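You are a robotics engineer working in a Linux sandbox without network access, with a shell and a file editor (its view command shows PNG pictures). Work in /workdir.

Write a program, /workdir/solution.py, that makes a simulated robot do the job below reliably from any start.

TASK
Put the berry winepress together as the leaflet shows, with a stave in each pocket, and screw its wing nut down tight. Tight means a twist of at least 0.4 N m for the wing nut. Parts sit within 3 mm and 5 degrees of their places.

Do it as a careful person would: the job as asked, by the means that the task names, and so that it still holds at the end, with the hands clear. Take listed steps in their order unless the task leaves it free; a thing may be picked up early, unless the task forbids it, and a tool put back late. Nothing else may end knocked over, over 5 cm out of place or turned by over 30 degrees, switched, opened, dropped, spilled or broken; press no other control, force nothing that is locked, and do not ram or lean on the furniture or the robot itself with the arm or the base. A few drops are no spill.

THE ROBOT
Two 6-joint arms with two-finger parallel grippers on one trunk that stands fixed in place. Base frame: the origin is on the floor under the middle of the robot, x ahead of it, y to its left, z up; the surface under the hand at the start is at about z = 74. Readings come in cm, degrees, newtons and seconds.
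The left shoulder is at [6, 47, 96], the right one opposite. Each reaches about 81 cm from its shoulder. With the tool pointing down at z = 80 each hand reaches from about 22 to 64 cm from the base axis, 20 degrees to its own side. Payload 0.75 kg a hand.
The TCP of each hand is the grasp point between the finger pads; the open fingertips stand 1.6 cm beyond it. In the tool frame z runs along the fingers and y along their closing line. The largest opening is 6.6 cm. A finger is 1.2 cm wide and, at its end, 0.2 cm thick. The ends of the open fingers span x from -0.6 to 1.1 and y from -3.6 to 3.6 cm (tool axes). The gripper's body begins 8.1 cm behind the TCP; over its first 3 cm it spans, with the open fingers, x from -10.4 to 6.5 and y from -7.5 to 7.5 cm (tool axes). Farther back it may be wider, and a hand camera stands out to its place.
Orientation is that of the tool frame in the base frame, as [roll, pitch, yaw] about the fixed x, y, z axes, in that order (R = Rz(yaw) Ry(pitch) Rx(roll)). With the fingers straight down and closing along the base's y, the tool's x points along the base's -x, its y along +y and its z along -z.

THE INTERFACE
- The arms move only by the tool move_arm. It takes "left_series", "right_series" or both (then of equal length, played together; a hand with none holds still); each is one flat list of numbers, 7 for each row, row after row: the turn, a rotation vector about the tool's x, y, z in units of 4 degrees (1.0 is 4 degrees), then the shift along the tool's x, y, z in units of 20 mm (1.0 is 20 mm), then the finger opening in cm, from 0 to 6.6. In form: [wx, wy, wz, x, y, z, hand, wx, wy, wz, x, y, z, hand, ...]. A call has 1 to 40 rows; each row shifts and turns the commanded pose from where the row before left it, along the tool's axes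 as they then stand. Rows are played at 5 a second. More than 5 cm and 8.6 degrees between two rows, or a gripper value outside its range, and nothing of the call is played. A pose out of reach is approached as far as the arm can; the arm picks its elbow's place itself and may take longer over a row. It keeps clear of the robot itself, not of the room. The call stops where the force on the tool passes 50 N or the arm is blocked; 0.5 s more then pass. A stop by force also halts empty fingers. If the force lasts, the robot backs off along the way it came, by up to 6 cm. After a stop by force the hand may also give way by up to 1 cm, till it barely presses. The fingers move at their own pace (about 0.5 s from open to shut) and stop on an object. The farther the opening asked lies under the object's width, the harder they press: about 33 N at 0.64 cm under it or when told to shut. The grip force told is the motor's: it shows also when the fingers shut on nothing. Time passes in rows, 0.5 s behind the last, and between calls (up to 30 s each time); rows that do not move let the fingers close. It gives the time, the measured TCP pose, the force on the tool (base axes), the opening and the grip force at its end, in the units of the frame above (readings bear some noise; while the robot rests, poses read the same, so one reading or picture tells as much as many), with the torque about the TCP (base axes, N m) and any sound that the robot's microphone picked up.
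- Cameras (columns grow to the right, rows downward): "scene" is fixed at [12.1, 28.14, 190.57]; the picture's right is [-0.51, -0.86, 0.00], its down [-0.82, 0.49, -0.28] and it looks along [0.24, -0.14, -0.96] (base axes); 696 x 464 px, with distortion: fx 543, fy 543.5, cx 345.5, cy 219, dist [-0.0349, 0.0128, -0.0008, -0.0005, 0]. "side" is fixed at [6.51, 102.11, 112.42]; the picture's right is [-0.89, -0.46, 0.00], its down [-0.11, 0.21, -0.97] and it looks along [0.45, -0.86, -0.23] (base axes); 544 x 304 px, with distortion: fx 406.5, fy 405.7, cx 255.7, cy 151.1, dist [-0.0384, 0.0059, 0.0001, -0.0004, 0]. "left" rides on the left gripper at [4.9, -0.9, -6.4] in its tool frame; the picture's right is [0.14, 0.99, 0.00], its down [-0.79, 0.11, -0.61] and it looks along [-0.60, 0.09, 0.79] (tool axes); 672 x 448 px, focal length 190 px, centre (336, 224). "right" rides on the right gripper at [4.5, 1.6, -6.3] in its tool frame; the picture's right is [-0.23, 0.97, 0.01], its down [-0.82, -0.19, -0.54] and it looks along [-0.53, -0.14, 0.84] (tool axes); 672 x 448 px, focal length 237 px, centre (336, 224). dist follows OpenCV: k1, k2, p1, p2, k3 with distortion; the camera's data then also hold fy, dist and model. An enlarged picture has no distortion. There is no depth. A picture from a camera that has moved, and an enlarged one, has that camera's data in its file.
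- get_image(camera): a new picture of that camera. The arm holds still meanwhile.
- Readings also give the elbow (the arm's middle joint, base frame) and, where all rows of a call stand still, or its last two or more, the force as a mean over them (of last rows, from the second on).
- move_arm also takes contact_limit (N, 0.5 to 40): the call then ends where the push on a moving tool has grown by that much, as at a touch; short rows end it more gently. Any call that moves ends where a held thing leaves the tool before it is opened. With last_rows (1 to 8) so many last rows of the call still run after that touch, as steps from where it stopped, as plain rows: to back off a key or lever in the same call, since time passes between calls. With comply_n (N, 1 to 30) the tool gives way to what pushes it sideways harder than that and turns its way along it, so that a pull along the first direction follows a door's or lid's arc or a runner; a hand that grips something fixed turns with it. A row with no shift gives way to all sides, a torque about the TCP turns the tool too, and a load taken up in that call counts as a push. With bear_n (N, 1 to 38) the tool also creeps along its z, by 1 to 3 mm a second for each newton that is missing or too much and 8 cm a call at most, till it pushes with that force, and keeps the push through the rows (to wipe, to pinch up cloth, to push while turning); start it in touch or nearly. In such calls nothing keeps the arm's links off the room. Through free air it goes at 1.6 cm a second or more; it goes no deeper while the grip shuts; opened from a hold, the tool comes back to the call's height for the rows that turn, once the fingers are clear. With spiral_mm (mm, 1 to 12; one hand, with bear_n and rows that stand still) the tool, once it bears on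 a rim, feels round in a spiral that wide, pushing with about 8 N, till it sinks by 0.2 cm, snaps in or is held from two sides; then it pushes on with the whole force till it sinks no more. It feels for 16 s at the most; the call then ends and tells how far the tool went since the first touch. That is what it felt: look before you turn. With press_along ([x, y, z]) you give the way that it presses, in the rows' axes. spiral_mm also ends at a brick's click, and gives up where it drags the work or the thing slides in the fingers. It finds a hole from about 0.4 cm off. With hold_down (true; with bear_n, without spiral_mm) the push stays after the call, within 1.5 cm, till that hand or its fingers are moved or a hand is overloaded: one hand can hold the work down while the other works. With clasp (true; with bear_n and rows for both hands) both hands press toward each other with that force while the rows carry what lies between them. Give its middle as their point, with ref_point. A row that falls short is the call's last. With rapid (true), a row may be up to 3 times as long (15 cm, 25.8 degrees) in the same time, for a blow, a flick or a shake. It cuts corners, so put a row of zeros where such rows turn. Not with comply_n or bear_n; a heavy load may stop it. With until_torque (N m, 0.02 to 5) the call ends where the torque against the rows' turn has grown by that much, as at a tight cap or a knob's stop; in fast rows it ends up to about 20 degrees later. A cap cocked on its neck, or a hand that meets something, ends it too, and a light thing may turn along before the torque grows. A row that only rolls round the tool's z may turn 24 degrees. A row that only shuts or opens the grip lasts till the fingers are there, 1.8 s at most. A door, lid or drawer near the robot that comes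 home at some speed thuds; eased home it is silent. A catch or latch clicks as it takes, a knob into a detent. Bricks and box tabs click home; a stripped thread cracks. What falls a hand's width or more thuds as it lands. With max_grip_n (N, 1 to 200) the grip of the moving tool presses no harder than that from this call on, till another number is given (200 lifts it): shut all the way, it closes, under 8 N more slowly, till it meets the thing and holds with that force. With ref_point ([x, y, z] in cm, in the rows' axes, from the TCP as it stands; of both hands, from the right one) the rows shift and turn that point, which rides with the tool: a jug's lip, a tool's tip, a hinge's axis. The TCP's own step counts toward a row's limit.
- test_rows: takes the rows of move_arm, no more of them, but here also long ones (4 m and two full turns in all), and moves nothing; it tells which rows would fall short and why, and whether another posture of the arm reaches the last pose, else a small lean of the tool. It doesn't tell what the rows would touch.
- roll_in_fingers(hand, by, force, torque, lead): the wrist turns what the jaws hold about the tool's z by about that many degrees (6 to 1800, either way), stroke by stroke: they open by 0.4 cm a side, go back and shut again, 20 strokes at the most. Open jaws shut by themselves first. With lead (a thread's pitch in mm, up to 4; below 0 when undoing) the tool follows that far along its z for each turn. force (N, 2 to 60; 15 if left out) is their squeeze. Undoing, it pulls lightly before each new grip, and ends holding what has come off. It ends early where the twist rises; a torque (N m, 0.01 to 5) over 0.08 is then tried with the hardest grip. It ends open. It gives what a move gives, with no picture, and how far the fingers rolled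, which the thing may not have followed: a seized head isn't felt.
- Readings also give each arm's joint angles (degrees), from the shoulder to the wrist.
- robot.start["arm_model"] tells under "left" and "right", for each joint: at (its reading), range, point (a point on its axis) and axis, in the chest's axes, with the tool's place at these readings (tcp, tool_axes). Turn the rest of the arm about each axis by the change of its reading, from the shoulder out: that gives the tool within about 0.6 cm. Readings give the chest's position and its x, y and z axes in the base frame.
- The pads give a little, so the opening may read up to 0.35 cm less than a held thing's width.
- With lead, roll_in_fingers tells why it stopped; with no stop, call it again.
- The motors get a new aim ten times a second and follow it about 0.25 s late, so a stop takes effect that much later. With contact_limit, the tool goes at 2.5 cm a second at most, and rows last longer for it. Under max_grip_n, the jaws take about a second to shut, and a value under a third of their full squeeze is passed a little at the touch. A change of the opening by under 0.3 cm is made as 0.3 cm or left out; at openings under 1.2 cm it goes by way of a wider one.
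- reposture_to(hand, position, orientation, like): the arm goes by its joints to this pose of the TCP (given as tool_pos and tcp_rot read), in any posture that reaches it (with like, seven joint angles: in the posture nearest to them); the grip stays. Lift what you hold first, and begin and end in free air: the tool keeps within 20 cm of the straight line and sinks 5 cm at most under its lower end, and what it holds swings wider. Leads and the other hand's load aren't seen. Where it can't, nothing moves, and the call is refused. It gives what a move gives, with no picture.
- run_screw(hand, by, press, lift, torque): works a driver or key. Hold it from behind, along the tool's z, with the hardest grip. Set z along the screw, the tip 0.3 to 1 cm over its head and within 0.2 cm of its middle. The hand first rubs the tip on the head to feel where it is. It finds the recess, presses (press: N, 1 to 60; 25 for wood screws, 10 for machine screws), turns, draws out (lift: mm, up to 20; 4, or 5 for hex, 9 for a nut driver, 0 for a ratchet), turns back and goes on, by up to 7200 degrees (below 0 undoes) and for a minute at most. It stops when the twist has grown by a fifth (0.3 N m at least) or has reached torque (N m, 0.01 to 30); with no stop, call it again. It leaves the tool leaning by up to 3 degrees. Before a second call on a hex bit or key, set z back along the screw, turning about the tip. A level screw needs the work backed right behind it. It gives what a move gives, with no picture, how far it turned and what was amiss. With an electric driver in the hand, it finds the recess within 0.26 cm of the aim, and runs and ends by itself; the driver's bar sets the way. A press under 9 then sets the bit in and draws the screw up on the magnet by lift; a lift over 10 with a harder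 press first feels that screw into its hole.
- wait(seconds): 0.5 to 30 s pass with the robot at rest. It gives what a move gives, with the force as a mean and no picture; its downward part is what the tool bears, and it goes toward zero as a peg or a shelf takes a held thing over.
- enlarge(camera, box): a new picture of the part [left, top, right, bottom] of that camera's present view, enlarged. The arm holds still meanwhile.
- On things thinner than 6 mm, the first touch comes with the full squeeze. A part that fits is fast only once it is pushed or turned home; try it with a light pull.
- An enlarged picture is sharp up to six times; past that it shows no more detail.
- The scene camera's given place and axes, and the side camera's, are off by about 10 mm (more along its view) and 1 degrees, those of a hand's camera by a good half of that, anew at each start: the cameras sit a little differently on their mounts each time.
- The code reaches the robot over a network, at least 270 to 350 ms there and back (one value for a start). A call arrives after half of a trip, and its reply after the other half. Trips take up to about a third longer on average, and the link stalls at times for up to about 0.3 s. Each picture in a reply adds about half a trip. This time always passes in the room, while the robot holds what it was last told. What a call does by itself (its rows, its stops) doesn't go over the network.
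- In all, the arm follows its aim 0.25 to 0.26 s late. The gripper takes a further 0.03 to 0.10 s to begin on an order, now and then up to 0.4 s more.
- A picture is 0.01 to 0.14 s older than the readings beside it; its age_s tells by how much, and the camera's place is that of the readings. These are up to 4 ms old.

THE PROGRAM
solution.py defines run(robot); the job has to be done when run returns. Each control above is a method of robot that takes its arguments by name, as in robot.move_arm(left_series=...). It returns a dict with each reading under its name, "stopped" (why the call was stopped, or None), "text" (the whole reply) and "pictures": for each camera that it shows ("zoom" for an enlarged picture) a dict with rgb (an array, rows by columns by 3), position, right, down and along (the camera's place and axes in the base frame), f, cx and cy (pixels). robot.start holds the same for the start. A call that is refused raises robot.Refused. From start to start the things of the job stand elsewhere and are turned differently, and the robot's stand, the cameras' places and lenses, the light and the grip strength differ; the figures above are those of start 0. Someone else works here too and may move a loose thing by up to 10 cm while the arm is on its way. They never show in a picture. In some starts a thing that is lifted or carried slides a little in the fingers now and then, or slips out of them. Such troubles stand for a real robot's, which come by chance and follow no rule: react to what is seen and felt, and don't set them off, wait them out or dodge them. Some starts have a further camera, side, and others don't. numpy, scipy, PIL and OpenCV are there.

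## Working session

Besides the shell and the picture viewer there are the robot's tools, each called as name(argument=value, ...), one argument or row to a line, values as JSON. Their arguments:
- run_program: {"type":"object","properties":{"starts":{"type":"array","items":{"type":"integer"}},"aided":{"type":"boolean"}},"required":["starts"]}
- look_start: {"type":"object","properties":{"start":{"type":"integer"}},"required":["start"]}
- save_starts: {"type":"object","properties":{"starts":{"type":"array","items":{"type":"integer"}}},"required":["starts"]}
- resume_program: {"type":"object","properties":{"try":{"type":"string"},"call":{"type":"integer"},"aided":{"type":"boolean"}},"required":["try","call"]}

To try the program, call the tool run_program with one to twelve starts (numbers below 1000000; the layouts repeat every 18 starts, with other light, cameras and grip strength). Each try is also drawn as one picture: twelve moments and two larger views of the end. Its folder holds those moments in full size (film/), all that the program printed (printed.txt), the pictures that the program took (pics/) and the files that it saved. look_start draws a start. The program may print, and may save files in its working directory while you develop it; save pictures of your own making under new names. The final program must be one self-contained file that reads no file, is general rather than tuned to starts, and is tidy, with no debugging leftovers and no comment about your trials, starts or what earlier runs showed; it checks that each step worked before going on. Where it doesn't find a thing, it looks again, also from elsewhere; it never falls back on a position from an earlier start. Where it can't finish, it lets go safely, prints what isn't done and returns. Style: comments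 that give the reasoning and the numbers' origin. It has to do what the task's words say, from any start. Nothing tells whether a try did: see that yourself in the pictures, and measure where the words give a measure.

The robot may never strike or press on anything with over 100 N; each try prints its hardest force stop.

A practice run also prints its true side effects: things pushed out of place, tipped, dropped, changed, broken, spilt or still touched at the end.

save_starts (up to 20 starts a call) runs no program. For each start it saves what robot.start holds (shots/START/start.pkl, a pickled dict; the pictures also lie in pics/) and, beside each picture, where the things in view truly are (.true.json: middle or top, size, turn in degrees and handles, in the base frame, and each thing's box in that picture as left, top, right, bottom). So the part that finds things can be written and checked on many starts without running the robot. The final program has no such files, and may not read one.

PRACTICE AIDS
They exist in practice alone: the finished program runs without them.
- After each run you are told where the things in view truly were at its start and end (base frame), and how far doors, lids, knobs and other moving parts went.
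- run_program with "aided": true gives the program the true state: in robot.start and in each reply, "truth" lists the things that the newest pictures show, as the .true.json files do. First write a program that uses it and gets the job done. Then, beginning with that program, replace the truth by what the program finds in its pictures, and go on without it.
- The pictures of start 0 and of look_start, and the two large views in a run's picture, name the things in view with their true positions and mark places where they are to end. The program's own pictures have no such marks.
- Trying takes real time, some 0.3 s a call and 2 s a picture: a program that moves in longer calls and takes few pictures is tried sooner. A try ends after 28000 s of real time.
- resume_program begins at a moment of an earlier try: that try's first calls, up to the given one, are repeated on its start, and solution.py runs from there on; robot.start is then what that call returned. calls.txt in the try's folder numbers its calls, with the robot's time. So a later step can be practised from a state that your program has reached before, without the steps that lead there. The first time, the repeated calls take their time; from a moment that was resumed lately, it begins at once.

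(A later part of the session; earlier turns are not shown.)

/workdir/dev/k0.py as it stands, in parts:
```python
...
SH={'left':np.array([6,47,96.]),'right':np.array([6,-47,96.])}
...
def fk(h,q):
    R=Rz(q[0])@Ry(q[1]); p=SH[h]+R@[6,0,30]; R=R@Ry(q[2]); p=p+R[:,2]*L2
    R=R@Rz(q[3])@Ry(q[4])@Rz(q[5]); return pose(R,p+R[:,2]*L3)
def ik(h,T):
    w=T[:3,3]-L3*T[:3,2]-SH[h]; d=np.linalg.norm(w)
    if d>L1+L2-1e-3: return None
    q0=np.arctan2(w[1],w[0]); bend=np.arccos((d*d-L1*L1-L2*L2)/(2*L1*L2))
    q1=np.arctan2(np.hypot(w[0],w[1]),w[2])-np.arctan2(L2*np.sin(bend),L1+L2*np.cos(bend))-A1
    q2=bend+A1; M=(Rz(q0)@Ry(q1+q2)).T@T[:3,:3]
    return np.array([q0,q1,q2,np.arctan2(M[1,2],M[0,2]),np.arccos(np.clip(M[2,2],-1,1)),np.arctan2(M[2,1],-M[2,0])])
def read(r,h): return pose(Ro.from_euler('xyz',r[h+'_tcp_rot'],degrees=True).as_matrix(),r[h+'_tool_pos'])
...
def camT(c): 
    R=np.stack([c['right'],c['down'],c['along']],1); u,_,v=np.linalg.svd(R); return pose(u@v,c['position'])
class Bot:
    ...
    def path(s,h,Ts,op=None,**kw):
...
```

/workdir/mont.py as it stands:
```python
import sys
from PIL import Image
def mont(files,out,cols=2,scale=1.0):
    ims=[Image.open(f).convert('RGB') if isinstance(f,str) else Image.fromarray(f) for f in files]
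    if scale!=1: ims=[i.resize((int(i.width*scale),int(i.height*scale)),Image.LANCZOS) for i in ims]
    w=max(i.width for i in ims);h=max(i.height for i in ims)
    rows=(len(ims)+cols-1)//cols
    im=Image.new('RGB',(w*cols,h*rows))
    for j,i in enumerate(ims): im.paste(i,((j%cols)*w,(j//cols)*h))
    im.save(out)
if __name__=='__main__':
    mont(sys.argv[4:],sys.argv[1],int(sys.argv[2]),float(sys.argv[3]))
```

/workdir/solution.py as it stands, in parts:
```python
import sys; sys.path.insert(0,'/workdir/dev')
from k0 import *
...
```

View /tmp/a.png

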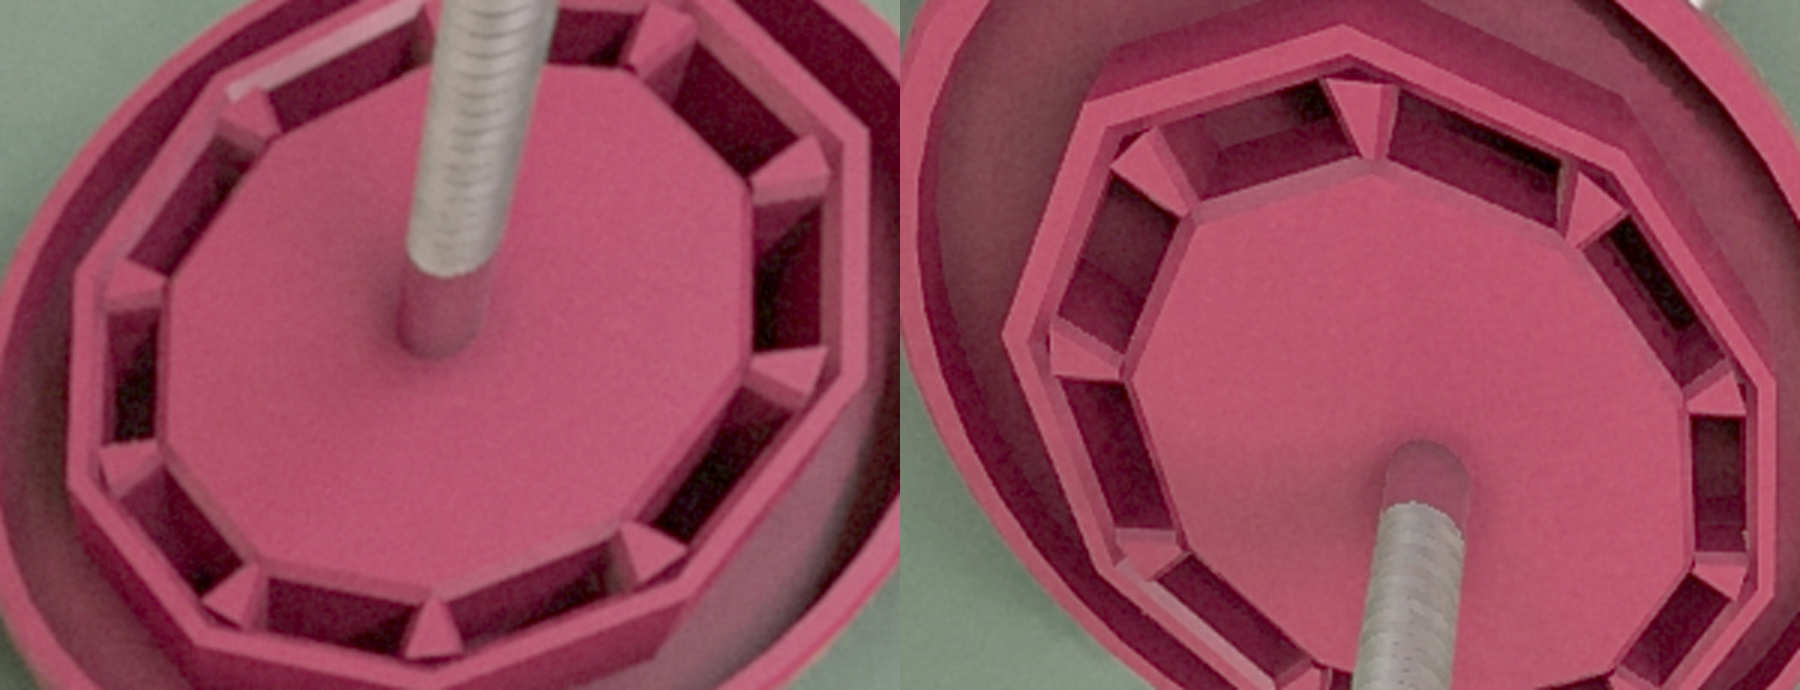

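```bash
cd /workdir; mkdir -p src; cat > src/10_geometry.py <<'E'
import cv2
import numpy as np
from scipy.optimize import least_squares
from scipy.spatial import ConvexHull
from scipy.spatial.transform import Rotation

# --------------------------------------------------------------------------
# Geometry.  Lengths are in cm, angles in radians, poses are 4 x 4 matrices.
# --------------------------------------------------------------------------

DEG = np.pi / 180
UP = np.array([0.0, 0.0, 1.0])


def rot_x(a):
    c, s = np.cos(a), np.sin(a)
    return np.array([[1, 0, 0], [0, c, -s], [0, s, c]])


def rot_y(a):
    c, s = np.cos(a), np.sin(a)
    return np.array([[c, 0, s], [0, 1, 0], [-s, 0, c]])


def rot_z(a):
    c, s = np.cos(a), np.sin(a)
    return np.array([[c, -s, 0], [s, c, 0], [0, 0, 1]])


def rot_of(vector):
    return cv2.Rodrigues(np.array(vector, float))[0]


def turn_of(R):
    return Rotation.from_matrix(R[:3, :3]).as_rotvec()


def norm(v):
    return np.linalg.norm(v, axis=-1)


def unit(v):
    return v / np.maximum(norm(v), 1e-12)[..., None]


def wrap(a, period=2 * np.pi):
    return (a + period / 2) % period - period / 2


def pose(R=np.eye(3), p=(0, 0, 0)):
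    T = np.eye(4)
    T[:3, :3], T[:3, 3] = R, p
    return T


def inv(T):
    return pose(T[:3, :3].T, -T[:3, :3].T @ T[:3, 3])


def apply(T, points):
    return np.asarray(points) @ T[:3, :3].T + T[:3, 3]


def shifted(T, by):
    return pose(T[:3, :3], T[:3, 3] + by)


def twist(x):
    """The pose for a shift x[:3] and a rotation vector x[3:6]."""
    return pose(rot_of(x[3:6]), x[:3])


def untwist(T):
    return np.r_[T[:3, 3], turn_of(T)]


def yaw_of(T):
    return np.arctan2(T[1, 0] - T[0, 1], T[0, 0] + T[1, 1])


def lean_of(T):
    return np.arccos(np.clip(T[2, 2], -1, 1))
E
cat > src/20_solids.py <<'E'
# --------------------------------------------------------------------------
# Solids: enough of a ray caster to tell which edges of a part a camera sees,
# and which colours lie on their two sides.
# --------------------------------------------------------------------------

EDGE_STEP = 0.25    # cm between the points that stand for an edge


class Block:
    """A convex solid, given by its corners."""

    def __init__(self, corners, colour):
        self.corners, self.colour = np.array(corners, float), colour
        hull = ConvexHull(self.corners)
        faces = []
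        for plane in hull.equations:
            if not any(plane[:3] @ other[:3] > 0.9999 for other in faces):
                faces.append(plane)
        self.planes = np.array(faces)
        on = np.abs(self.corners @ self.planes[:, :3].T + self.planes[:, 3]) < 1e-3
        shared = np.triu(on.astype(int) @ on.T, 1)      # an edge's ends share two faces
        lines = [line_points(self.corners[i], self.corners[j]) for i, j in np.argwhere(shared >= 2)]
        self.points, self.tangents = (np.vstack(x) for x in zip(*lines))

    def edges(self, eye):
        return self.points, self.tangents

    def cast(self, eye, rays):
        """Distance (in ray lengths), normal and colour where each ray enters."""
        height = self.planes[:, :3] @ eye + self.planes[:, 3]
        slope = rays @ self.planes[:, :3].T
        t = -height / np.where(np.abs(slope) < 1e-12, 1e-12, slope)
        entries = np.where(slope < 0, t, -np.inf)
        enter = entries.max(1)
        hit = (enter > 0) & (enter < np.where(slope < 0, np.inf, t).min(1))
        return np.where(hit, enter, np.inf), self.planes[entries.argmax(1), :3], np.tile(self.colour, (len(t), 1))


class Turned:
    """A solid of revolution about z.  Its profile is a list of (radius, height,
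    colour of the face that follows) that runs outward along the top and down
    the outside."""

    def __init__(self, profile):
        self.rz = np.array([p[:2] for p in profile], float)
        self.colours = np.array([p[2] for p in profile[:-1]], float)
        step = np.diff(self.rz, axis=0)
        self.normals = unit(np.c_[-step[:, 1], step[:, 0]])
        points, tangents = [], []
        for r, z in self.rz[:-1]:
            if r > 0:
                a = np.linspace(0, 2 * np.pi, int(np.clip(2 * np.pi * r / EDGE_STEP, 36, 120)), endpoint=False)
                points.append(np.c_[r * np.cos(a), r * np.sin(a), z + 0 * a])
                tangents.append(np.c_[-np.sin(a), np.cos(a), 0 * a])
        self.points, self.tangents = np.vstack(points), np.vstack(tangents)

    def edges(self, eye):
        """The circles, and the two outlines of each outer wall as seen from the eye."""
        lines = [(self.points, self.tangents)]
        distance, bearing = np.hypot(eye[0], eye[1]), np.arctan2(eye[1], eye[0])
        for (r, top), (_, foot), normal in zip(self.rz, self.rz[1:], self.normals):
            if normal[0] > 0.999 and distance > r:
                for side in (-1, 1):
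                    x, y, _ = rot_z(bearing + side * np.arccos(r / distance)) @ [r, 0, 0]
                    lines.append(line_points(np.array([x, y, top]), np.array([x, y, foot])))
        return tuple(np.vstack(x) for x in zip(*lines))

    def cast(self, eye, rays):
        """Distance (in ray lengths), normal and colour where each ray enters."""
        # A face is the cone n_r * r + n_z * z = c; squared, that is a quadratic in t.
        n_r, n_z = self.normals.T
        rest = (self.normals * self.rz[:-1]).sum(1) - n_z * eye[2]
        rise = rays[:, 2:] * n_z
        a = (rays[:, :2] ** 2).sum(1)[:, None] * n_r ** 2 - rise ** 2
        b = (rays[:, :2] @ eye[:2])[:, None] * n_r ** 2 + rest * rise
        square = b * b - a * ((eye[:2] @ eye[:2]) * n_r ** 2 - rest ** 2)
        root = np.sqrt(np.maximum(square, 0))
        t = np.stack([-b - root, -b + root]) / np.where(np.abs(a) < 1e-12, 1e-12, a)
        x, y, z = (eye[k] + t * rays[:, k:k + 1] for k in range(3))
        dr, dz = np.hypot(x, y) - self.rz[:-1, 0], z - self.rz[:-1, 1]
        along = dr * n_z - dz * n_r
        hit = (t > 0) & (np.abs(dr * n_r + dz * n_z) < 1e-4) & (along >= 0) & (along <= norm(np.diff(self.rz, axis=0)))
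        t = np.where(hit, t, np.inf).min(0)
        face, t = t.argmin(1), t.min(1)
        outward = unit(eye[:2] + np.where(np.isfinite(t), t, 0)[:, None] * rays[:, :2])
        return t, np.c_[outward * n_r[face, None], n_z[face]], self.colours[face]


class Body:
    """A rigid thing made of solids."""

    def __init__(self, *solids):
        self.solids = solids
        self.points = np.vstack([s.points for s in solids])
        self.centre, self.radius = ball_around(self.points)
        self.balls = [ball_around(s.points) for s in solids]

    def edges(self, eye):
        return tuple(np.vstack(x) for x in zip(*(s.edges(eye) for s in self.solids)))


def line_points(a, b):
    n = max(int(norm(b - a) / EDGE_STEP + 0.37), 1)
    return a + np.outer((np.arange(n) + 0.5) / n, b - a), np.tile(unit(b - a), (n, 1))


def ball_around(points):
    centre = (points.min(0) + points.max(0)) / 2
    return centre, norm(points - centre).max() + EDGE_STEP


def cast(things, eye, rays):
    """Distance (in ray lengths) and colour of what rays meet among (body, pose)
    pairs.  The room is lit from above, so an upright face has about 60 % of a
    level one's brightness; a ray that meets nothing ends on the table."""
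    nearest, colours = np.full(len(rays), np.inf), np.tile(np.array(GREEN, float), (len(rays), 1))
    for body, T in things:
        origin, local = apply(inv(T), eye), rays @ T[:3, :3]
        directions = unit(local)
        for solid, (centre, radius) in zip(body.solids, body.balls):
            to = centre - origin
            near = np.flatnonzero(to @ to - (directions @ to) ** 2 < radius ** 2)
            if len(near):
                t, normal, colour = solid.cast(origin, local[near])
                first = t < nearest[near]
                nearest[near[first]] = t[first]
                colours[near[first]] = colour[first] * (0.6 + 0.4 * normal[first] @ T[2, :3])[:, None]
    return nearest, colours
E
cat > src/40_vision.py <<'E'
# --------------------------------------------------------------------------
# Vision: a body's pose is fitted so that its edges meet those of a picture.
# --------------------------------------------------------------------------

# Brightness, red against green, and yellow against blue.  The hues count more
# than brightness because shadows change only the latter.
OPPONENT = np.array([[0.33, 0.33, 0.33], [1.0, -1.0, 0.0], [0.4, 0.4, -0.8]])


class View:
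    """A picture without distortion and the pose of the camera that took it."""

    def __init__(self, picture, T):
        self.rgb, self.T = picture["rgb"], T
        self.f, self.middle = picture["f"], np.array([picture["cx"], picture["cy"]]) - 0.5
        self.size = np.array(self.rgb.shape[1::-1])
        self.colour = self.rgb.astype(np.float32) @ OPPONENT.T.astype(np.float32)
        self.blurs = {}

    def blurred(self, sigma):
        if sigma not in self.blurs:
            self.blurs[sigma] = cv2.GaussianBlur(self.colour, (0, 0), sigma)
        return self.blurs[sigma]

    def project(self, points):
        x = (points - self.T[:3, 3]) @ self.T[:3, :3]
        return x[..., :2] / np.maximum(x[..., 2:], 1e-3) * self.f + self.middle

    def rays(self, pixels):
        x = (pixels - self.middle) / self.f
        return np.concatenate([x, np.ones_like(x[..., :1])], -1) @ self.T[:3, :3].T

    def shows(self, pixels, border=3):
        return ((pixels > border) & (pixels < self.size - 1 - border)).all(-1)

    def sample(self, image, pixels):
        pixels = pixels.astype(np.float32)
        return cv2.remap(image, pixels[..., 0], pixels[..., 1], cv2.INTER_LINEAR, borderMode=cv2.BORDER_REPLICATE)


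class Outline:
    """The edge points of a body that a view should show: place on the body,
    pixel, normal in the picture, and the step in colour along that normal."""

    def __init__(self, view, body, T, others, most=700):
        eye = view.T[:3, 3]
        things = [(body, T)] + list(others)
        local, tangents = body.edges(apply(inv(T), eye))
        points = apply(T, local)
        keep = np.flatnonzero(view.shows(view.project(points)))
        keep = thinned(keep, 4 * most)
        rays = points[keep] - eye
        keep = keep[cast(things, eye, rays)[0] > 1 - 0.03 / norm(rays)]
        pixels = view.project(points[keep])
        along = unit(view.project(points[keep] + 0.01 * tangents[keep] @ T[:3, :3].T) - pixels)
        normals = along[:, ::-1] * [1, -1]
        sides = cast(things, eye, view.rays(np.vstack([pixels + 1.5 * normals, pixels - 1.5 * normals])))[1]
        steps = (sides[:len(keep)] - sides[len(keep):]) @ OPPONENT.T
        clear = thinned(np.flatnonzero(norm(steps) > 16), most)     # fainter steps drown in the grain
        self.local, self.pixels, self.normals = local[keep[clear]], pixels[clear], normals[clear]
        self.steps = steps[clear]

    def __len__(self):
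        return len(self.pixels)

    def response(self, change):
        """How well changes in colour (points by candidates by 3) match the expected
        steps, from 0 to 1.  Half of the expected step counts nearly in full,
        since the exposure is not known."""
        along = (change * unit(self.steps)[:, None]).sum(-1)
        likeness = np.clip(along / (norm(change) + 1e-6), 0, 1)
        return np.tanh(np.maximum(along, 0) / (0.4 * norm(self.steps)[:, None] + 4)) * likeness ** 2, along

    def offsets(self, view, reach):
        """Distance in pixels along each normal to the best edge within reach, and its worth."""
        pace = max(1.0, reach / 8)
        sigma = 0.8 * pace
        k = np.arange(-np.ceil(reach / pace) - 2, np.ceil(reach / pace) + 3) * pace
        profile = view.sample(view.blurred(sigma), self.pixels[:, None] + k[:, None] * self.normals[:, None])
        worth, slope = self.response(1.6 * (profile[:, 2:] - profile[:, :-2]))
        before, here, after, k = slope[:, :-2], slope[:, 1:-1], slope[:, 2:], k[2:-2]
        worth = np.where((here >= before) & (here > after), worth[:, 1:-1], 0)
        best = np.arange(len(self)), (worth * np.exp(-0.5 * (k / reach) ** 2)).argmax(1)
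        bend = np.minimum(before[best] - 2 * here[best] + after[best], -1e-6)
        return k[best[1]] + pace * np.clip(0.5 * (before[best] - after[best]) / bend, -0.5, 0.5), worth[best]


def thinned(index, most):
    return index if len(index) <= most else index[np.linspace(0, len(index) - 1, most).astype(int)]


class Fit:
    """A fitted pose T.  score is the share of the expected edges that were found,
    count their number, spread the standard deviation of shift and turn in the
    body's axes."""

    def __init__(self, T, score=0.0, count=0, covariance=np.eye(6)):
        self.T, self.score, self.count, self.covariance = T, score, count, covariance
        self.spread = np.sqrt(np.diag(covariance))


def refine(views, body, T, slack, others=(), reaches=(12, 8, 5, 3, 2, 2), prior=None):
    """Gauss-Newton fit of a body's pose, from wide to narrow edge search.  slack
    gives how far the pose may lie from the prior (T if there is none): six
    standard deviations in the body's axes, or a matrix whose columns are the
    motions of one standard deviation each."""
    slack = np.diag(slack) if np.ndim(slack) == 1 else slack
    stiffness = np.linalg.inv(slack @ slack.T + 1e-12 * np.eye(6))
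    prior = T if prior is None else prior
    for reach in reaches:
        rows, gaps, worths = [], [], []
        for view in views:
            outline = Outline(view, body, T, others, 700 if reach < 4 else 350)
            if len(outline) == 0:
                continue
            gap, worth = outline.offsets(view, reach)
            eye = view.T[:3, 3]
            depth = (apply(T, outline.local) - eye) @ view.T[:3, 2]
            skew = (outline.normals * (outline.pixels - view.middle)).sum(1)
            pull = np.c_[outline.normals * view.f, -skew] / depth[:, None] @ view.T[:3, :3].T @ T[:3, :3]
            rows.append(np.c_[pull, np.cross(outline.local, pull)])
            gaps.append(gap)
            worths.append(worth)
        if sum(map(len, gaps)) < 12:
            return Fit(T)
        J, gap, worth = np.vstack(rows), np.concatenate(gaps), np.concatenate(worths)
        off, x = untwist(inv(prior) @ T), np.zeros(6)
        for width in (0.6, 0.4, 0.3, 0.25):
            # Neighbouring points err alike, so a point counts as if it erred by the whole reach.
            w = worth / (1 + ((gap - J @ x) / (width * reach)) ** 2) ** 2 / reach ** 2
            H = J.T @ (J * w[:, None]) + stiffness
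            x = np.linalg.solve(H, J.T @ (w * gap) - stiffness @ off)
        T = T @ twist(x)
    found = (np.abs(gap - J @ x) < 1.5) & (worth > 0.3)
    return Fit(T, found.mean(), len(found), np.linalg.inv(H))


def sweep(view, body, T, span, others=(), steps=14):
    """The best of a grid of shifts of up to span cm across the line of sight,
    as (worth, shifted pose)."""
    outline = Outline(view, body, T, others, 200)
    if len(outline) < 12:
        return 0.0, T
    sight = apply(T, outline.local.mean(0)) - view.T[:3, 3]
    across = np.linalg.svd(sight[None])[2][1:]
    grid = np.mgrid[-steps:steps + 1, -steps:steps + 1].reshape(2, -1).T / steps
    grid = grid[norm(grid) <= 1.05]
    shifts = span * grid @ across
    pixels = view.project(apply(T, outline.local)[:, None] + shifts)
    pace = max(round(0.6 * span / steps * view.f / (sight @ view.T[:3, 2])), 1)
    image, side = view.blurred(0.8 * pace), pace * outline.normals[:, None]
    worth = outline.response(1.6 * (view.sample(image, pixels + side) - view.sample(image, pixels - side)))[0]
    worth = (worth * view.shows(pixels)).mean(0) * (1 - 0.1 * norm(grid) ** 2)
    return worth.max(), shifted(T, shifts[worth.argmax()])
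E
cat > build.py <<'E'
import glob,sys
def build(pattern='/workdir/src/[0-9]*.py'):
    return '\n\n'.join(open(f).read() for f in sorted(glob.glob(pattern)))
if __name__=='__main__':
    open('/workdir/dev/S.py','w').write(build())
E
cat > src/30_parts.py <<'E'
GREEN = (72, 98, 72)
RED = (135, 35, 50)
DARK_RED = (65, 15, 25)
STEEL = (135, 130, 125)
E
cat > dev/dv.py <<'E'
import sys; sys.path.insert(0,'/workdir')
import pickle, os
import build
exec(compile(build.build(),'S','exec'))
from mont import mont
np.set_printoptions(precision=2,suppress=True,linewidth=220)
def camT(c):
    R=np.stack([c['right'],c['down'],c['along']],1); u,_,v=np.linalg.svd(R); return pose(u@v,c['position'])
def draw(view,body,T,others=(),im=None,z=1,txt=None):
    if im is None: im=cv2.resize((255*(view.rgb/255.)**.75).astype(np.uint8),None,fx=z,fy=z,interpolation=cv2.INTER_CUBIC)
    o=Outline(view,body,T,others,1500)
    if len(o):
        g,w=o.offsets(view,2)
        for p,gi,wi in zip(o.pixels,g,w):
            c=(0,255,255) if abs(gi)<1.5 and wi>.3 else (255,255,0)
            cv2.circle(im,tuple(int(round(v)) for v in ((p+.5)*z-.5)*16),12,c,-1,cv2.LINE_AA,4)
    if txt: cv2.putText(im,txt,(5,22),0,.7,(255,255,255),2)
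    return im
def render(view,things,step=2):
    px=np.mgrid[0:view.size[1]:step,0:view.size[0]:step][::-1].transpose(1,2,0).astype(float)
    c=cast(things,view.T[:3,3],view.rays(px.reshape(-1,2)))[1]
    return cv2.resize(np.nan_to_num(c).reshape(px.shape[0],px.shape[1],3).clip(0,255).astype(np.uint8),tuple(view.size),interpolation=0)
def bundle(make,par,free,obs,reaches,sig=0.3,verbose=True):
    """obs: list of dict(view,T,slack,others,s). Solves model params and poses."""
    for reach in reaches:
        n=len(free); Hs=np.eye(n)/sig**2; gs=np.zeros(n); keep=[]; cache={}
        for o in obs:
            s=o.get('s',1)
            if s not in cache:
                cache[s]=(make(par,s),[make({**par,k:par[k]+1e-5},s) for k in free])
            body,alts=cache[s]; v=o['view']; T=o['T']
            ol=Outline(v,body,T,o.get('others',()),3000)
            if len(ol)<12: keep.append(None); continue
            eye=apply(inv(T),v.T[:3,3]); allp=body.edges(eye)[0]
            from scipy.spatial import cKDTree
            idx=cKDTree(allp).query(ol.local)[1]
            gap,worth=ol.offsets(v,reach)
            depth=(apply(T,ol.local)-v.T[:3,3])@v.T[:3,2]; skew=(ol.normals*(ol.pixels-v.middle)).sum(1)
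            pull=np.c_[ol.normals*v.f,-skew]/depth[:,None]@v.T[:3,:3].T@T[:3,:3]
            J=np.c_[pull,np.cross(ol.local,pull)]
            K=[]
            for a in alts:
                ap=a.edges(eye)[0]
                K.append(((ap[idx]-ol.local)/1e-5*pull).sum(1) if len(ap)==len(allp) else 0*gap)
            K=np.array(K).T.reshape(len(gap),n)
            w=worth/(1+(gap/(.4*reach))**2)**2
            A=J.T@(J*w[:,None])+np.diag(1/np.array(o['slack'])**2); B=J.T@(K*w[:,None]); Ai=np.linalg.inv(A); g=J.T@(w*gap)
            Hs+=K.T@(K*w[:,None])-B.T@Ai@B; gs+=K.T@(w*gap)-B.T@Ai@g; keep.append((Ai,B,g)); o['score']=((abs(gap)<1.5)&(worth>.3)).mean()
        d=np.linalg.solve(Hs,gs) if n else np.zeros(0)
        for k,x in zip(free,d): par[k]+=x
        for o,kp in zip(obs,keep):
            if kp: o['T']=o['T']@twist(kp[0]@(kp[2]-kp[1]@d))
    if verbose:
        sd=np.sqrt(np.diag(np.linalg.inv(Hs)))
        print(' '.join('%s=%.3f(%d)'%(k,par[k],1000*e) for k,e in zip(free,sd)),'score %.3f'%np.mean([o.get('score',0) for o in obs]))
    return par
E
cat > dev/m_base.py <<'E'
from dv import *
def ngon(n,apo,z,ph=0): 
    a=ph+(np.arange(n)+.5)*2*np.pi/n; r=apo/np.cos(np.pi/n); return np.c_[r*np.cos(a),r*np.sin(a),z+0*a]
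def make_base(p,s):
    g=lambda *k:[p[x] for x in k]
    so=[]
    def B(c,col,a=0): so.append(Block(s*np.array(c)@rot_z(a).T,col))
    def Tn(pr): so.append(Turned([(r*s,z*s,c) for r,z,c in pr]))
    zt=p['zt']; zf=p['zf']
    Tn([(0,zf,DARK_RED),(p['ri'],zf,DARK_RED),(p['ri'],p['zr'],RED),(p['ro']-p['rc'],p['zr'],RED),(p['ro'],p['zr']-p['rc'],RED),(p['ro'],p['zb'],RED),(0,p['zb']-.01,RED)])
    Tn([(0,p['zs'],STEEL),(p['st'],p['zs'],STEEL),(p['sr'],p['zs']-p['sc'],(190,185,180)),(p['sr'],zt+p['sp'],(180,90,100)),(p['sr'],zt,RED)])
    B(np.vstack([ngon(10,p['ai']-p['c'],zt,np.pi/10),ngon(10,p['ai'],zt-p['cz'],np.pi/10),ngon(10,p['ai'],zf,np.pi/10)]),RED)
    t=np.tan(np.pi/10)
    for k in range(10):
        a=np.pi/10+k*np.pi/5
        B([(r,e*r*t,z) for r,z in [(p['ao'],zf),(p['ao'],zt-p['cz']),(p['ao']+p['c'],zt),(p['aw'],zt),(p['aw'],zf)] for e in(-1,1)],RED,a)
        c=[]
        for w,z in [(p['w'],zf),(p['w'],zt-p['cz']),(p['w']+p['c2'],zt)]:
            r0=w/np.sin(np.pi/10); c+=[(r0,0,z),(p['rd'],(p['rd']-r0)*t,z),(p['rd'],-(p['rd']-r0)*t,z)]
        B(c,RED,k*np.pi/5)
    for k in range(3):
        a=k*2*np.pi/3
        B([(x,y,z) for x in(p['f0'],p['f1']) for y in(-p['fw'],p['fw']) for z in(0,p['fh'])],RED,a)
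        B(np.vstack([ngon(6,p['ba'],z,p['bph']) for z in(p['fh'],p['bh'])])+[p['br'],0,0],STEEL,a)
        B([(x+e,y,z) for x,z in[(p['l0'],p['fh']),(p['l1'],3.3)] for e in (0,-.8) for y in(-p['lw'],p['lw'])],RED,a)
    return Body(*so)
PAR=dict(zt=5.9,zf=3.7,ri=7.5,ro=8.0,rc=.1,zr=4.4,zb=3.4,zs=17.,st=.4,sr=.62,sc=.25,sp=1.8,ai=4.4,ao=5.4,aw=5.95,c=.2,cz=.2,c2=.2,w=1.25,rd=5.55,f0=8.3,f1=10.8,fw=1.25,fh=.4,ba=.5,bh=.8,br=9.75,bph=0,l0=9.,l1=6.5,lw=.9)
if __name__=='__main__':
    import time
    L=pickle.load(open('/workdir/runs/005_start1/log.pkl','rb'))
    P=[e for e in L if e['kind']=='pic' and e['tag']=='base']
    s=.959; body=make_base(PAR,s); obs=[]
    T0=pose(rot_z(-6*DEG),[52,-8,74.2]); t=time.time()
    for e in P:
        v=View(e['pic'],camT(e['pic']))
        w,T=sweep(v,body,T0,4.0)
        f=refine([v],body,T,[1,1,1,.05,.05,.08] if e['cam'] in('left','right') else [1,1,1,.02,.02,.1],reaches=(16,12,8,8,5,5,3))
        obs.append(dict(view=v,T=f.T,slack=[1,1,1,.1,.1,.1],s=s,e=e)); print('%.2f/%.2f'%(w,f.score),end=' ')
    print(time.time()-t)
    mont([draw(o['view'],body,o['T']) for o in obs[:2]+obs[2::12]],'/tmp/a.png',3,1)
    pickle.dump([o['T'] for o in obs],open('/tmp/baseT.pkl','wb'))
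E
cd dev; python3 m_base.py
```

```text
0.67/0.59 0.47/0.54 0.46/0.47 0.45/0.60 0.39/0.58 0.38/0.52 0.49/0.61 0.50/0.59 0.50/0.52 0.53/0.61 0.53/0.47 0.46/0.49 0.56/0.56 0.36/0.46 0.49/0.49 0.56/0.66 0.54/0.44 0.59/0.58 0.46/0.58 0.60/0.53 0.49/0.50 0.48/0.46 0.44/0.46 0.51/0.57 0.41/0.39 0.56/0.52 0.51/0.54 0.55/0.53 0.59/0.53 0.44/0.51 0.37/0.43 0.51/0.47 0.42/0.45 0.47/0.47 0.48/0.55 0.51/0.52 0.48/0.48 0.53/0.55 0.37/0.33 0.57/0.52 0.43/0.35 0.41/0.61 0.47/0.44 0.58/0.63 0.60/0.46 0.43/0.36 4.822175979614258
```

View /tmp/a.png

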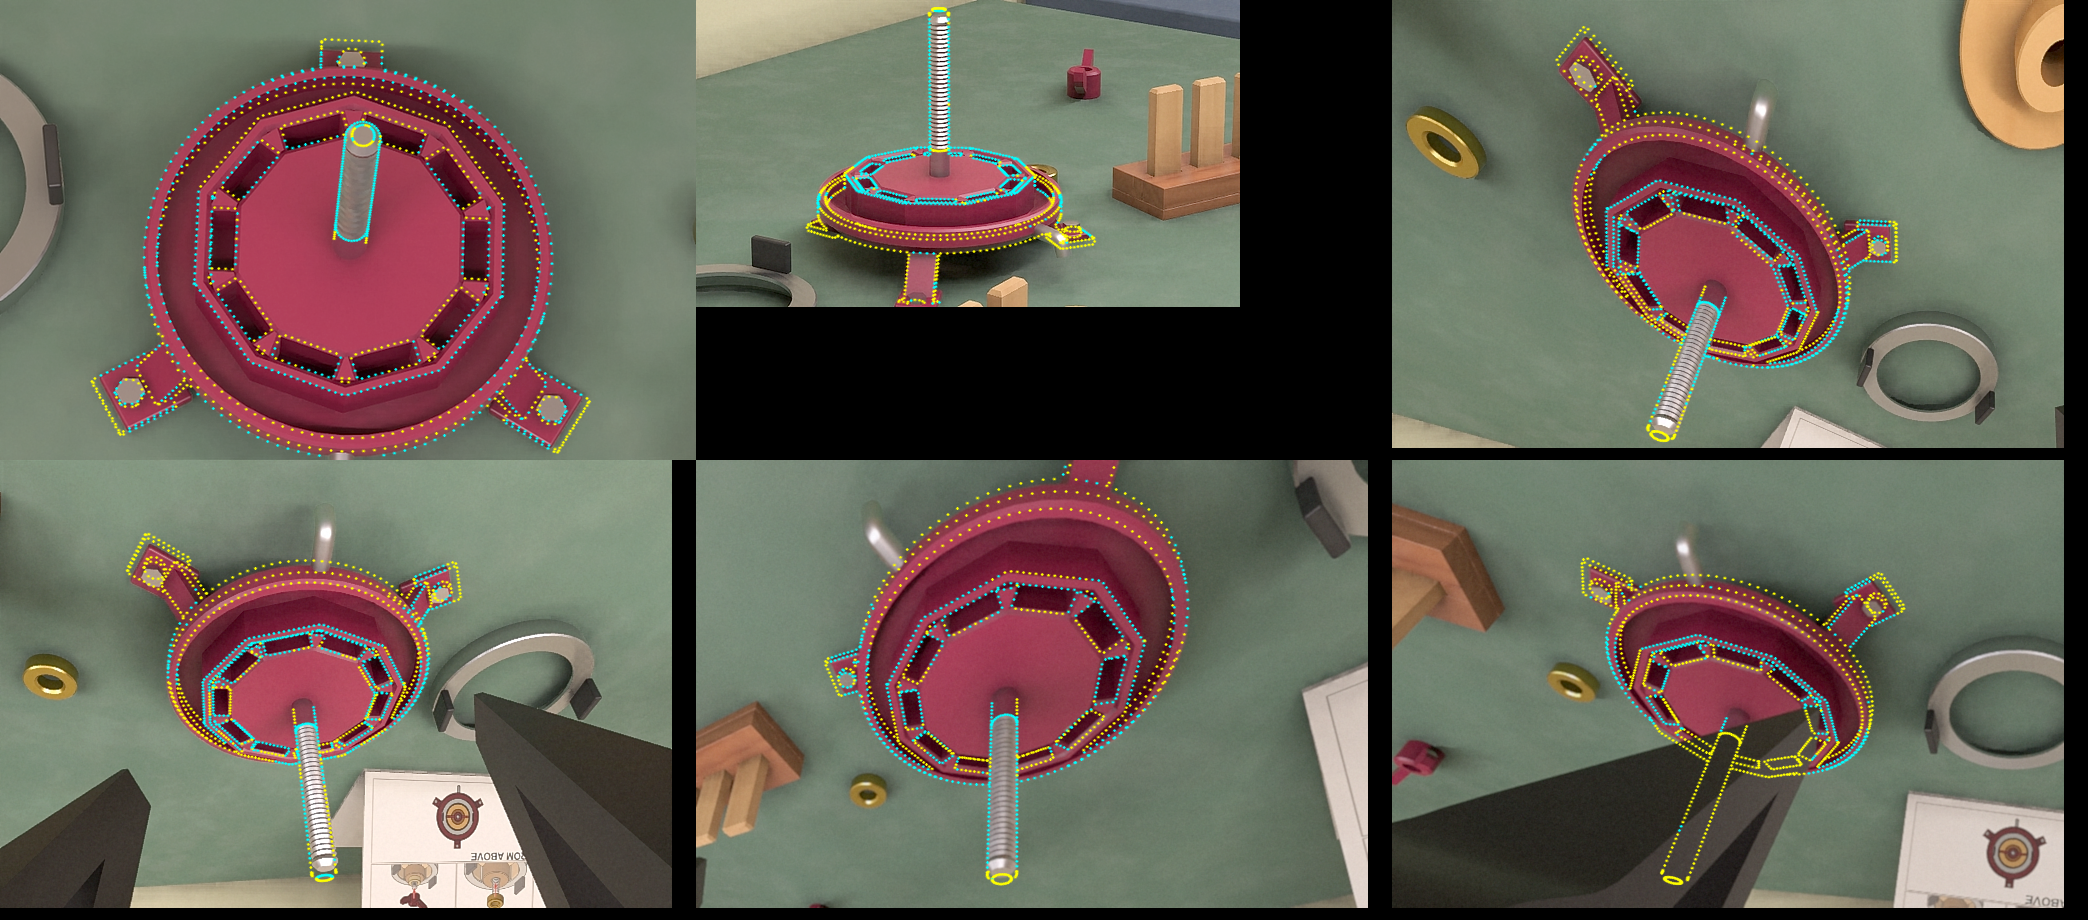

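```bash
cd /workdir/dev; cat > m_base2.py <<'E'
from m_base import *
L=pickle.load(open('/workdir/runs/005_start1/log.pkl','rb'))
P=[e for e in L if e['kind']=='pic' and e['tag']=='base']
Ts=pickle.load(open('/tmp/baseT.pkl','rb')); s=.959
obs=[dict(view=View(e['pic'],camT(e['pic'])),T=T,slack=[1,1,1,.1,.1,.1],s=s) for e,T in zip(P,Ts)]
par=dict(PAR); par.update(f1=10.6,zs=16.8,zb=3.6)
bundle(make_base,par,['zt','zr','ri','zs','aw','f1','br','zb','ai','ao'],obs,[10,8,8,6,6,5,5])
fr=[k for k in par if k not in('ro','zf','f0','rd','fh','l1','l0','rc')]
bundle(make_base,par,fr,obs,[5,4,4,3,3,3,2,2,2],sig=.05)
body=make_base(par,s)
for o in obs: o['T']=refine([o['view']],body,o['T'],o['slack']).T
bundle(make_base,par,fr+['fh','rc','rd'],obs,[3,2,2,2,2],sig=.05)
body=make_base(par,s)
print(np.array([o['score'] for o in obs]))
mont([draw(o['view'],body,o['T']) for o in obs[:2]+obs[2::12]],'/tmp/a.png',3,1)
pickle.dump((par,[o['T'] for o in obs]),open('/tmp/baseT2.pkl','wb'))
E
time python3 m_base2.py
```

```text
zt=5.502(2) zr=4.474(2) ri=7.482(1) zs=16.232(5) aw=5.932(0) f1=10.447(2) br=9.671(3) zb=3.365(4) ai=4.473(1) ao=5.417(1) score 0.798
zt=5.509(3) ri=7.485(1) zr=4.478(3) zb=3.363(5) zs=16.218(6) st=0.447(2) sr=0.668(1) sc=0.309(8) sp=1.935(4) ai=4.466(1) ao=5.420(1) aw=5.934(0) c=0.187(1) cz=0.227(1) c2=0.119(2) w=1.231(1) f1=10.450(2) fw=1.255(2) ba=0.526(2) bh=0.854(6) br=9.677(3) bph=0.001(11) lw=0.884(3) score 0.792
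zt=5.437(5) ri=7.486(1) zr=4.425(5) zb=3.288(6) zs=16.153(6) st=0.448(2) sr=0.669(1) sc=0.307(8) sp=1.938(4) ai=4.467(1) ao=5.420(1) aw=5.935(0) c=0.188(1) cz=0.226(1) c2=0.120(2) w=1.230(1) f1=10.463(2) fw=1.270(2) ba=0.527(2) bh=0.782(7) br=9.680(3) bph=0.001(11) lw=0.877(3) fh=0.288(6) rc=0.132(2) rd=5.591(2) score 0.789
[0.86 0.74 0.83 0.79 0.86 0.81 0.85 0.73 0.78 0.79 0.76 0.7  0.83 0.61 0.82 0.86 0.76 0.83 0.87 0.87 0.87 0.81 0.82 0.81 0.73 0.81 0.85 0.83 0.82 0.84 0.67 0.83 0.64 0.84 0.83 0.79 0.79 0.85 0.63 0.84 0.64 0.78 0.8
 0.75 0.84 0.62]
real	0m29.255s
user	0m31.107s
sys	0m0.650s
```

View /tmp/a.png

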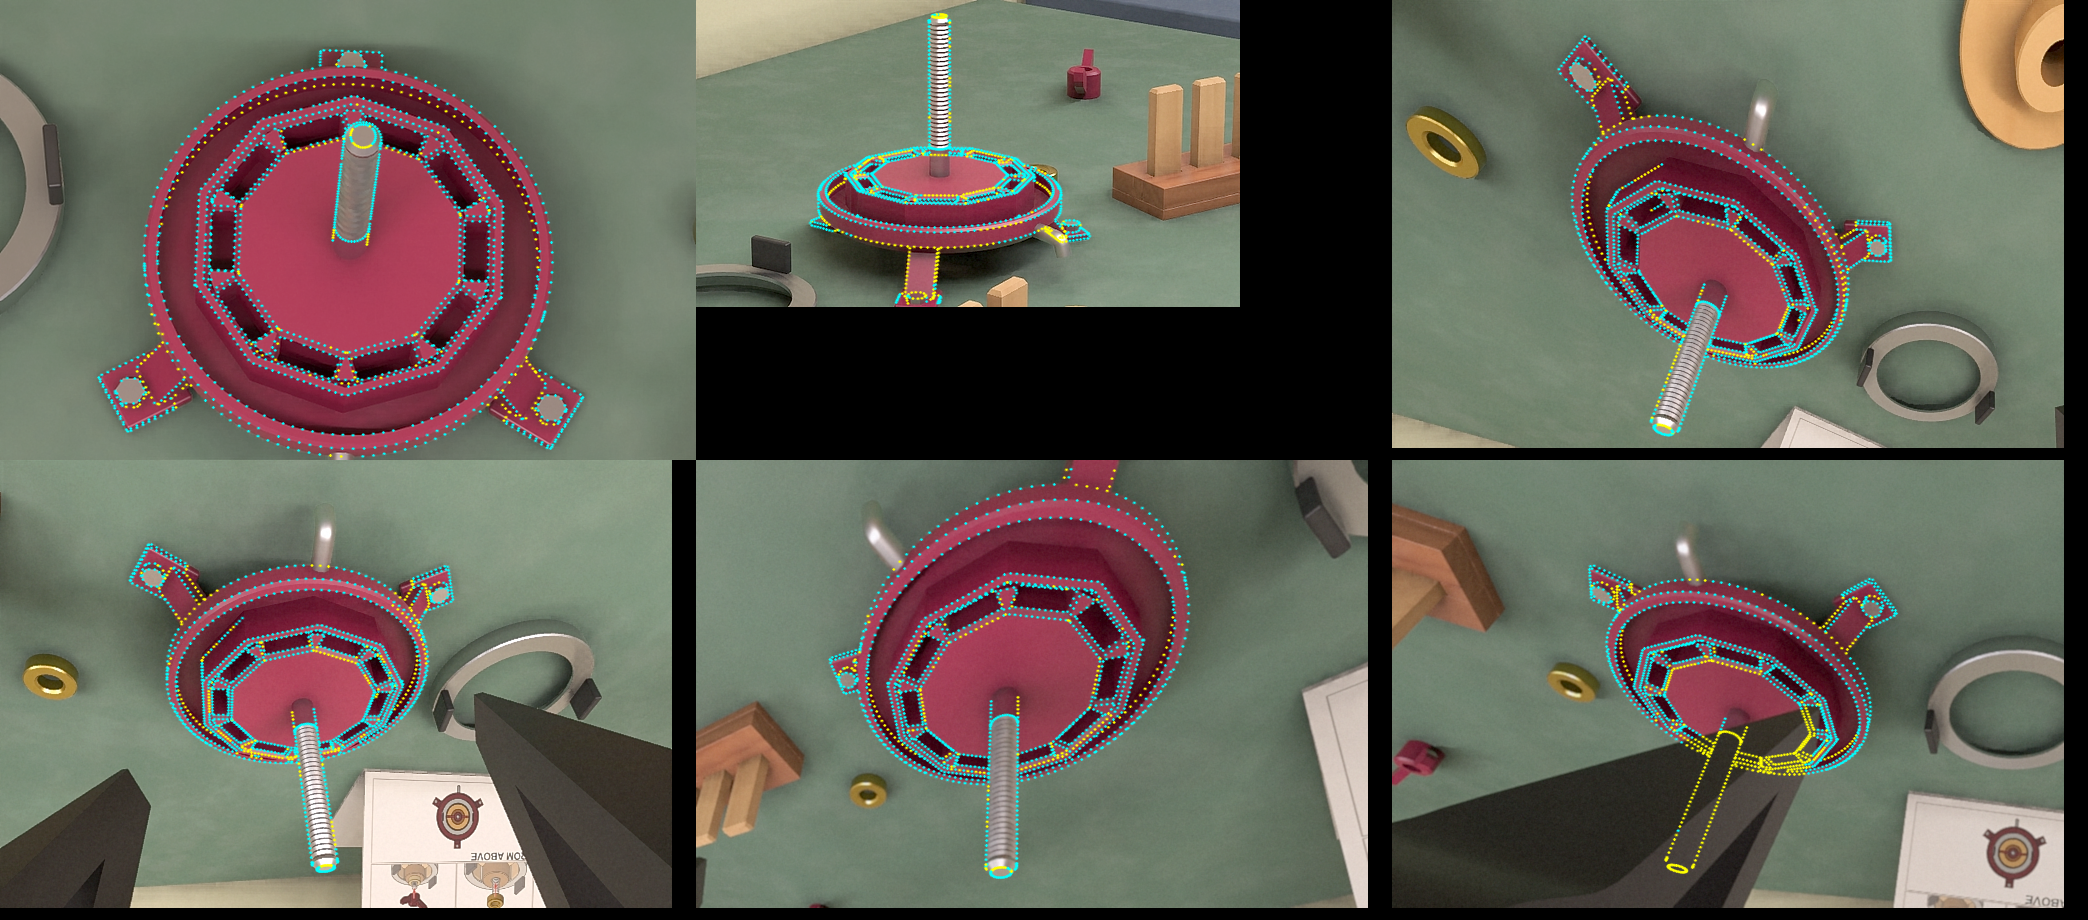

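```bash
cd /workdir/dev; cat > m_err.py <<'E'
from m_base import *
import k0
L=pickle.load(open('/workdir/runs/005_start1/log.pkl','rb'))
P=[];last=None
for e in L:
    if e['kind']!='pic': last=e
    elif e['tag']=='base': e['cmd']=last and last['cmd']; P.append(e)
par,Ts=pickle.load(open('/tmp/baseT2.pkl','rb'))
st=pickle.load(open('/workdir/shots/1/start.pkl','rb'))
O=[]
for e,T in zip(P,Ts):
    h=e['cam']
    if h not in k0.SH: print(h,untwist(T)*[1,1,1,57.3,57.3,57.3]); continue
    C=camT(e['pic']); Tr=k0.read(e['r'],h); q=k0.ik(h,Tr)
    O.append(dict(h=h,q=q,Tr=Tr,M=inv(Tr)@C,CB=inv(C)@T,dq=q-k0.ik(h,e['cmd']),C=C))
for h in k0.SH:
    Ms=np.array([untwist(o['M']) for o in O if o['h']==h]); print(h,'mount sd',Ms.std(0)*[1,1,1,57,57,57])
def torques(q):
    R=np.eye(3);p=np.zeros(3);ax=[];pt=[]
    for i,(f,off) in enumerate([(rot_z,[0,0,0]),(rot_y,[6,0,30]),(rot_y,[0,0,30]),(rot_z,[0,0,0]),(rot_y,[0,0,0]),(rot_z,[0,0,0])]):
        R=R@f(q[i]); ax.append(R[:,2 if f is rot_z else 1]); pt.append(p); p=p+R@off
    ms=[(1,.8,(pt[2]*.7)),(2,.73,pt[2]+.6*(pt[3]-pt[2])),(5,.8,p+R@[-1,0,8])]
    return np.array([sum(np.cross(c-pt[i],[0,0,-9.81*m])@ax[i]/100 for j,m,c in ms if j>=i) for i in range(6)])
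for o in O: o['tau']=torques(o['q'])
def model(x,o,use):
    a=x[5:].reshape(2,-1)[int(o['h']=='right')]
    q=o['q']+a[0:6]*('o' in use)+a[6:12]*o['tau']*('g' in use)+a[12:18]*np.tanh(o['tau']/.03)*('b' in use)+a[24:30]*o['dq']*('d' in use)
    Tt=k0.fk(o['h'],q)
    if 's' in use:
        S=pose(p=k0.SH[o['h']]); Tt=S@twist(a[30:36]*[20,20,20,1,1,1])@inv(S)@Tt
    M=twist(a[18:24]*[20,20,20,1,1,1])@o['M']
    CB=o['CB'].copy(); CB[:3,3]*=x[4]
    Tv=pose(rot_z(x[3]),x[:3])@inv(CB)
    Cm=Tt@M
    Bm=Cm@CB
    return np.r_[Bm[:3,3]+Bm[:3,2]*6-x[:3]-[0,0,6],turn_of(Cm[:3,:3]@Tv[:3,:3].T)/DEG]
x0=np.r_[52,-8,74.2,-.1,1,np.zeros(72)]
for use in ['','o','og','ogb','ogbd','ogbds']:
    f=lambda x:np.r_[np.concatenate([model(x,o,use)/[.05,.05,.05,.2,.2,.2] for o in O]),x[5:]/.1,(x[2]-74.2)/.05]
    r=least_squares(f,x0); E=np.array([model(r.x,o,use) for o in O])
    print(use,'rms',np.sqrt((E**2).mean(0)),r.x[:4],'%.4f'%r.x[4])
    if use in('og','ogb','ogbds'):
        for a in r.x[5:].reshape(2,-1): print('   off',a[:6]/DEG,'comp',a[6:12]/DEG,'bl',a[12:18]/DEG,'\n     mount',a[18:21]*20,a[21:24]/DEG,'d',a[24:30],a[30:33]*20,a[33:]/DEG)
E
time python3 m_err.py
```

```text
scene [51.   -8.01 74.07  0.61  0.79 -8.52]
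side [52.86 -8.36 75.47 -0.38 -0.28 -7.71]
left mount sd [0.02 0.02 0.02 0.07 0.09 0.04]
right mount sd [0.01 0.01 0.02 0.09 0.09 0.04]
 rms [0.23 0.23 0.16 0.82 0.6  0.34] [52.96 -9.61 74.01 -0.14] 1.0176
o rms [0.02 0.02 0.03 0.15 0.09 0.08] [53.17 -9.07 74.28 -0.13] 1.0116
og rms [0.02 0.02 0.03 0.14 0.08 0.07] [53.14 -9.05 74.27 -0.13] 1.0115
   off [ 0.46 -0.39 -1.17 -0.69  0.31  0.79] comp [-0.    0.    0.35  0.17 -0.27 -0.83] bl [-0.  0. -0. -0.  0. -0.] 
     mount [ 0.35 -0.67 -0.1 ] [ 0.2  -0.61  0.79] d [-0. -0. -0.  0.  0. -0.] [ 0. -0. -0.] [-0. -0. -0.]
   off [ 0.11 -0.17 -0.07  0.55 -1.03  1.96] comp [-0.    0.    0.01  0.13  0.12  0.4 ] bl [ 0. -0. -0.  0. -0. -0.] 
     mount [-0.04  0.82  0.66] [-0.26 -0.39  1.96] d [0. 0. 0. 0. 0. 0.] [0. 0. 0.] [0. 0. 0.]
ogb rms [0.02 0.02 0.03 0.14 0.08 0.07] [53.14 -9.05 74.27 -0.13] 1.0116
   off [ 0.46 -0.19 -0.58 -0.7  -0.28  0.79] comp [ 0.    0.    0.35  0.2  -0.28  0.54] bl [ 0.   -0.19 -0.58 -0.01  0.59 -0.07] 
     mount [ 0.35 -0.67 -0.1 ] [ 0.2  -0.61  0.79] d [-0.  0.  0. -0. -0. -0.] [ 0. -0. -0.] [-0.  0. -0.]
   off [ 0.11 -0.08 -0.04  0.54 -1.03  1.96] comp [-0.    0.    0.01  0.16  0.12 -0.19] bl [-0.   -0.08 -0.04 -0.01 -0.    0.02] 
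     mount [-0.04  0.82  0.66] [-0.26 -0.39  1.96] d [0. 0. 0. 0. 0. 0.] [0. 0. 0.] [0. 0. 0.]
ogbd rms [0.02 0.02 0.03 0.14 0.08 0.07] [53.14 -9.05 74.27 -0.13] 1.0117
ogbds rms [0.01 0.01 0.01 0.03 0.02 0.03] [53.12 -9.13 74.2  -0.13] 1.0114
   off [ 0.19 -0.2  -0.13 -0.49  0.66  0.81] comp [ 0.    0.    0.02  0.03  0.07 -0.38] bl [-0.   -0.2  -0.13 -0.   -0.28  0.02] 
     mount [ 0.36 -0.69 -0.17] [ 0.16 -0.6   0.81] d [ 0.02  0.   -0.01 -0.03  0.   -0.01] [ 0.02  0.05 -0.19] [-0.06  0.4   0.19]
   off [ 0.03 -0.24 -0.14  0.46 -0.94  1.95] comp [-0.    0.01  0.06 -0.1  -0.02 -0.02] bl [-0.   -0.24 -0.14  0.   -0.02  0.01] 
     mount [-0.04  0.84  0.58] [-0.2  -0.36  1.95] d [ 0.02 -0.    0.01  0.01 -0.02  0.02] [-0.02 -0.05 -0.23] [0.06 0.36 0.03]
real	0m10.923s
user	0m13.638s
sys	0m0.064s
```

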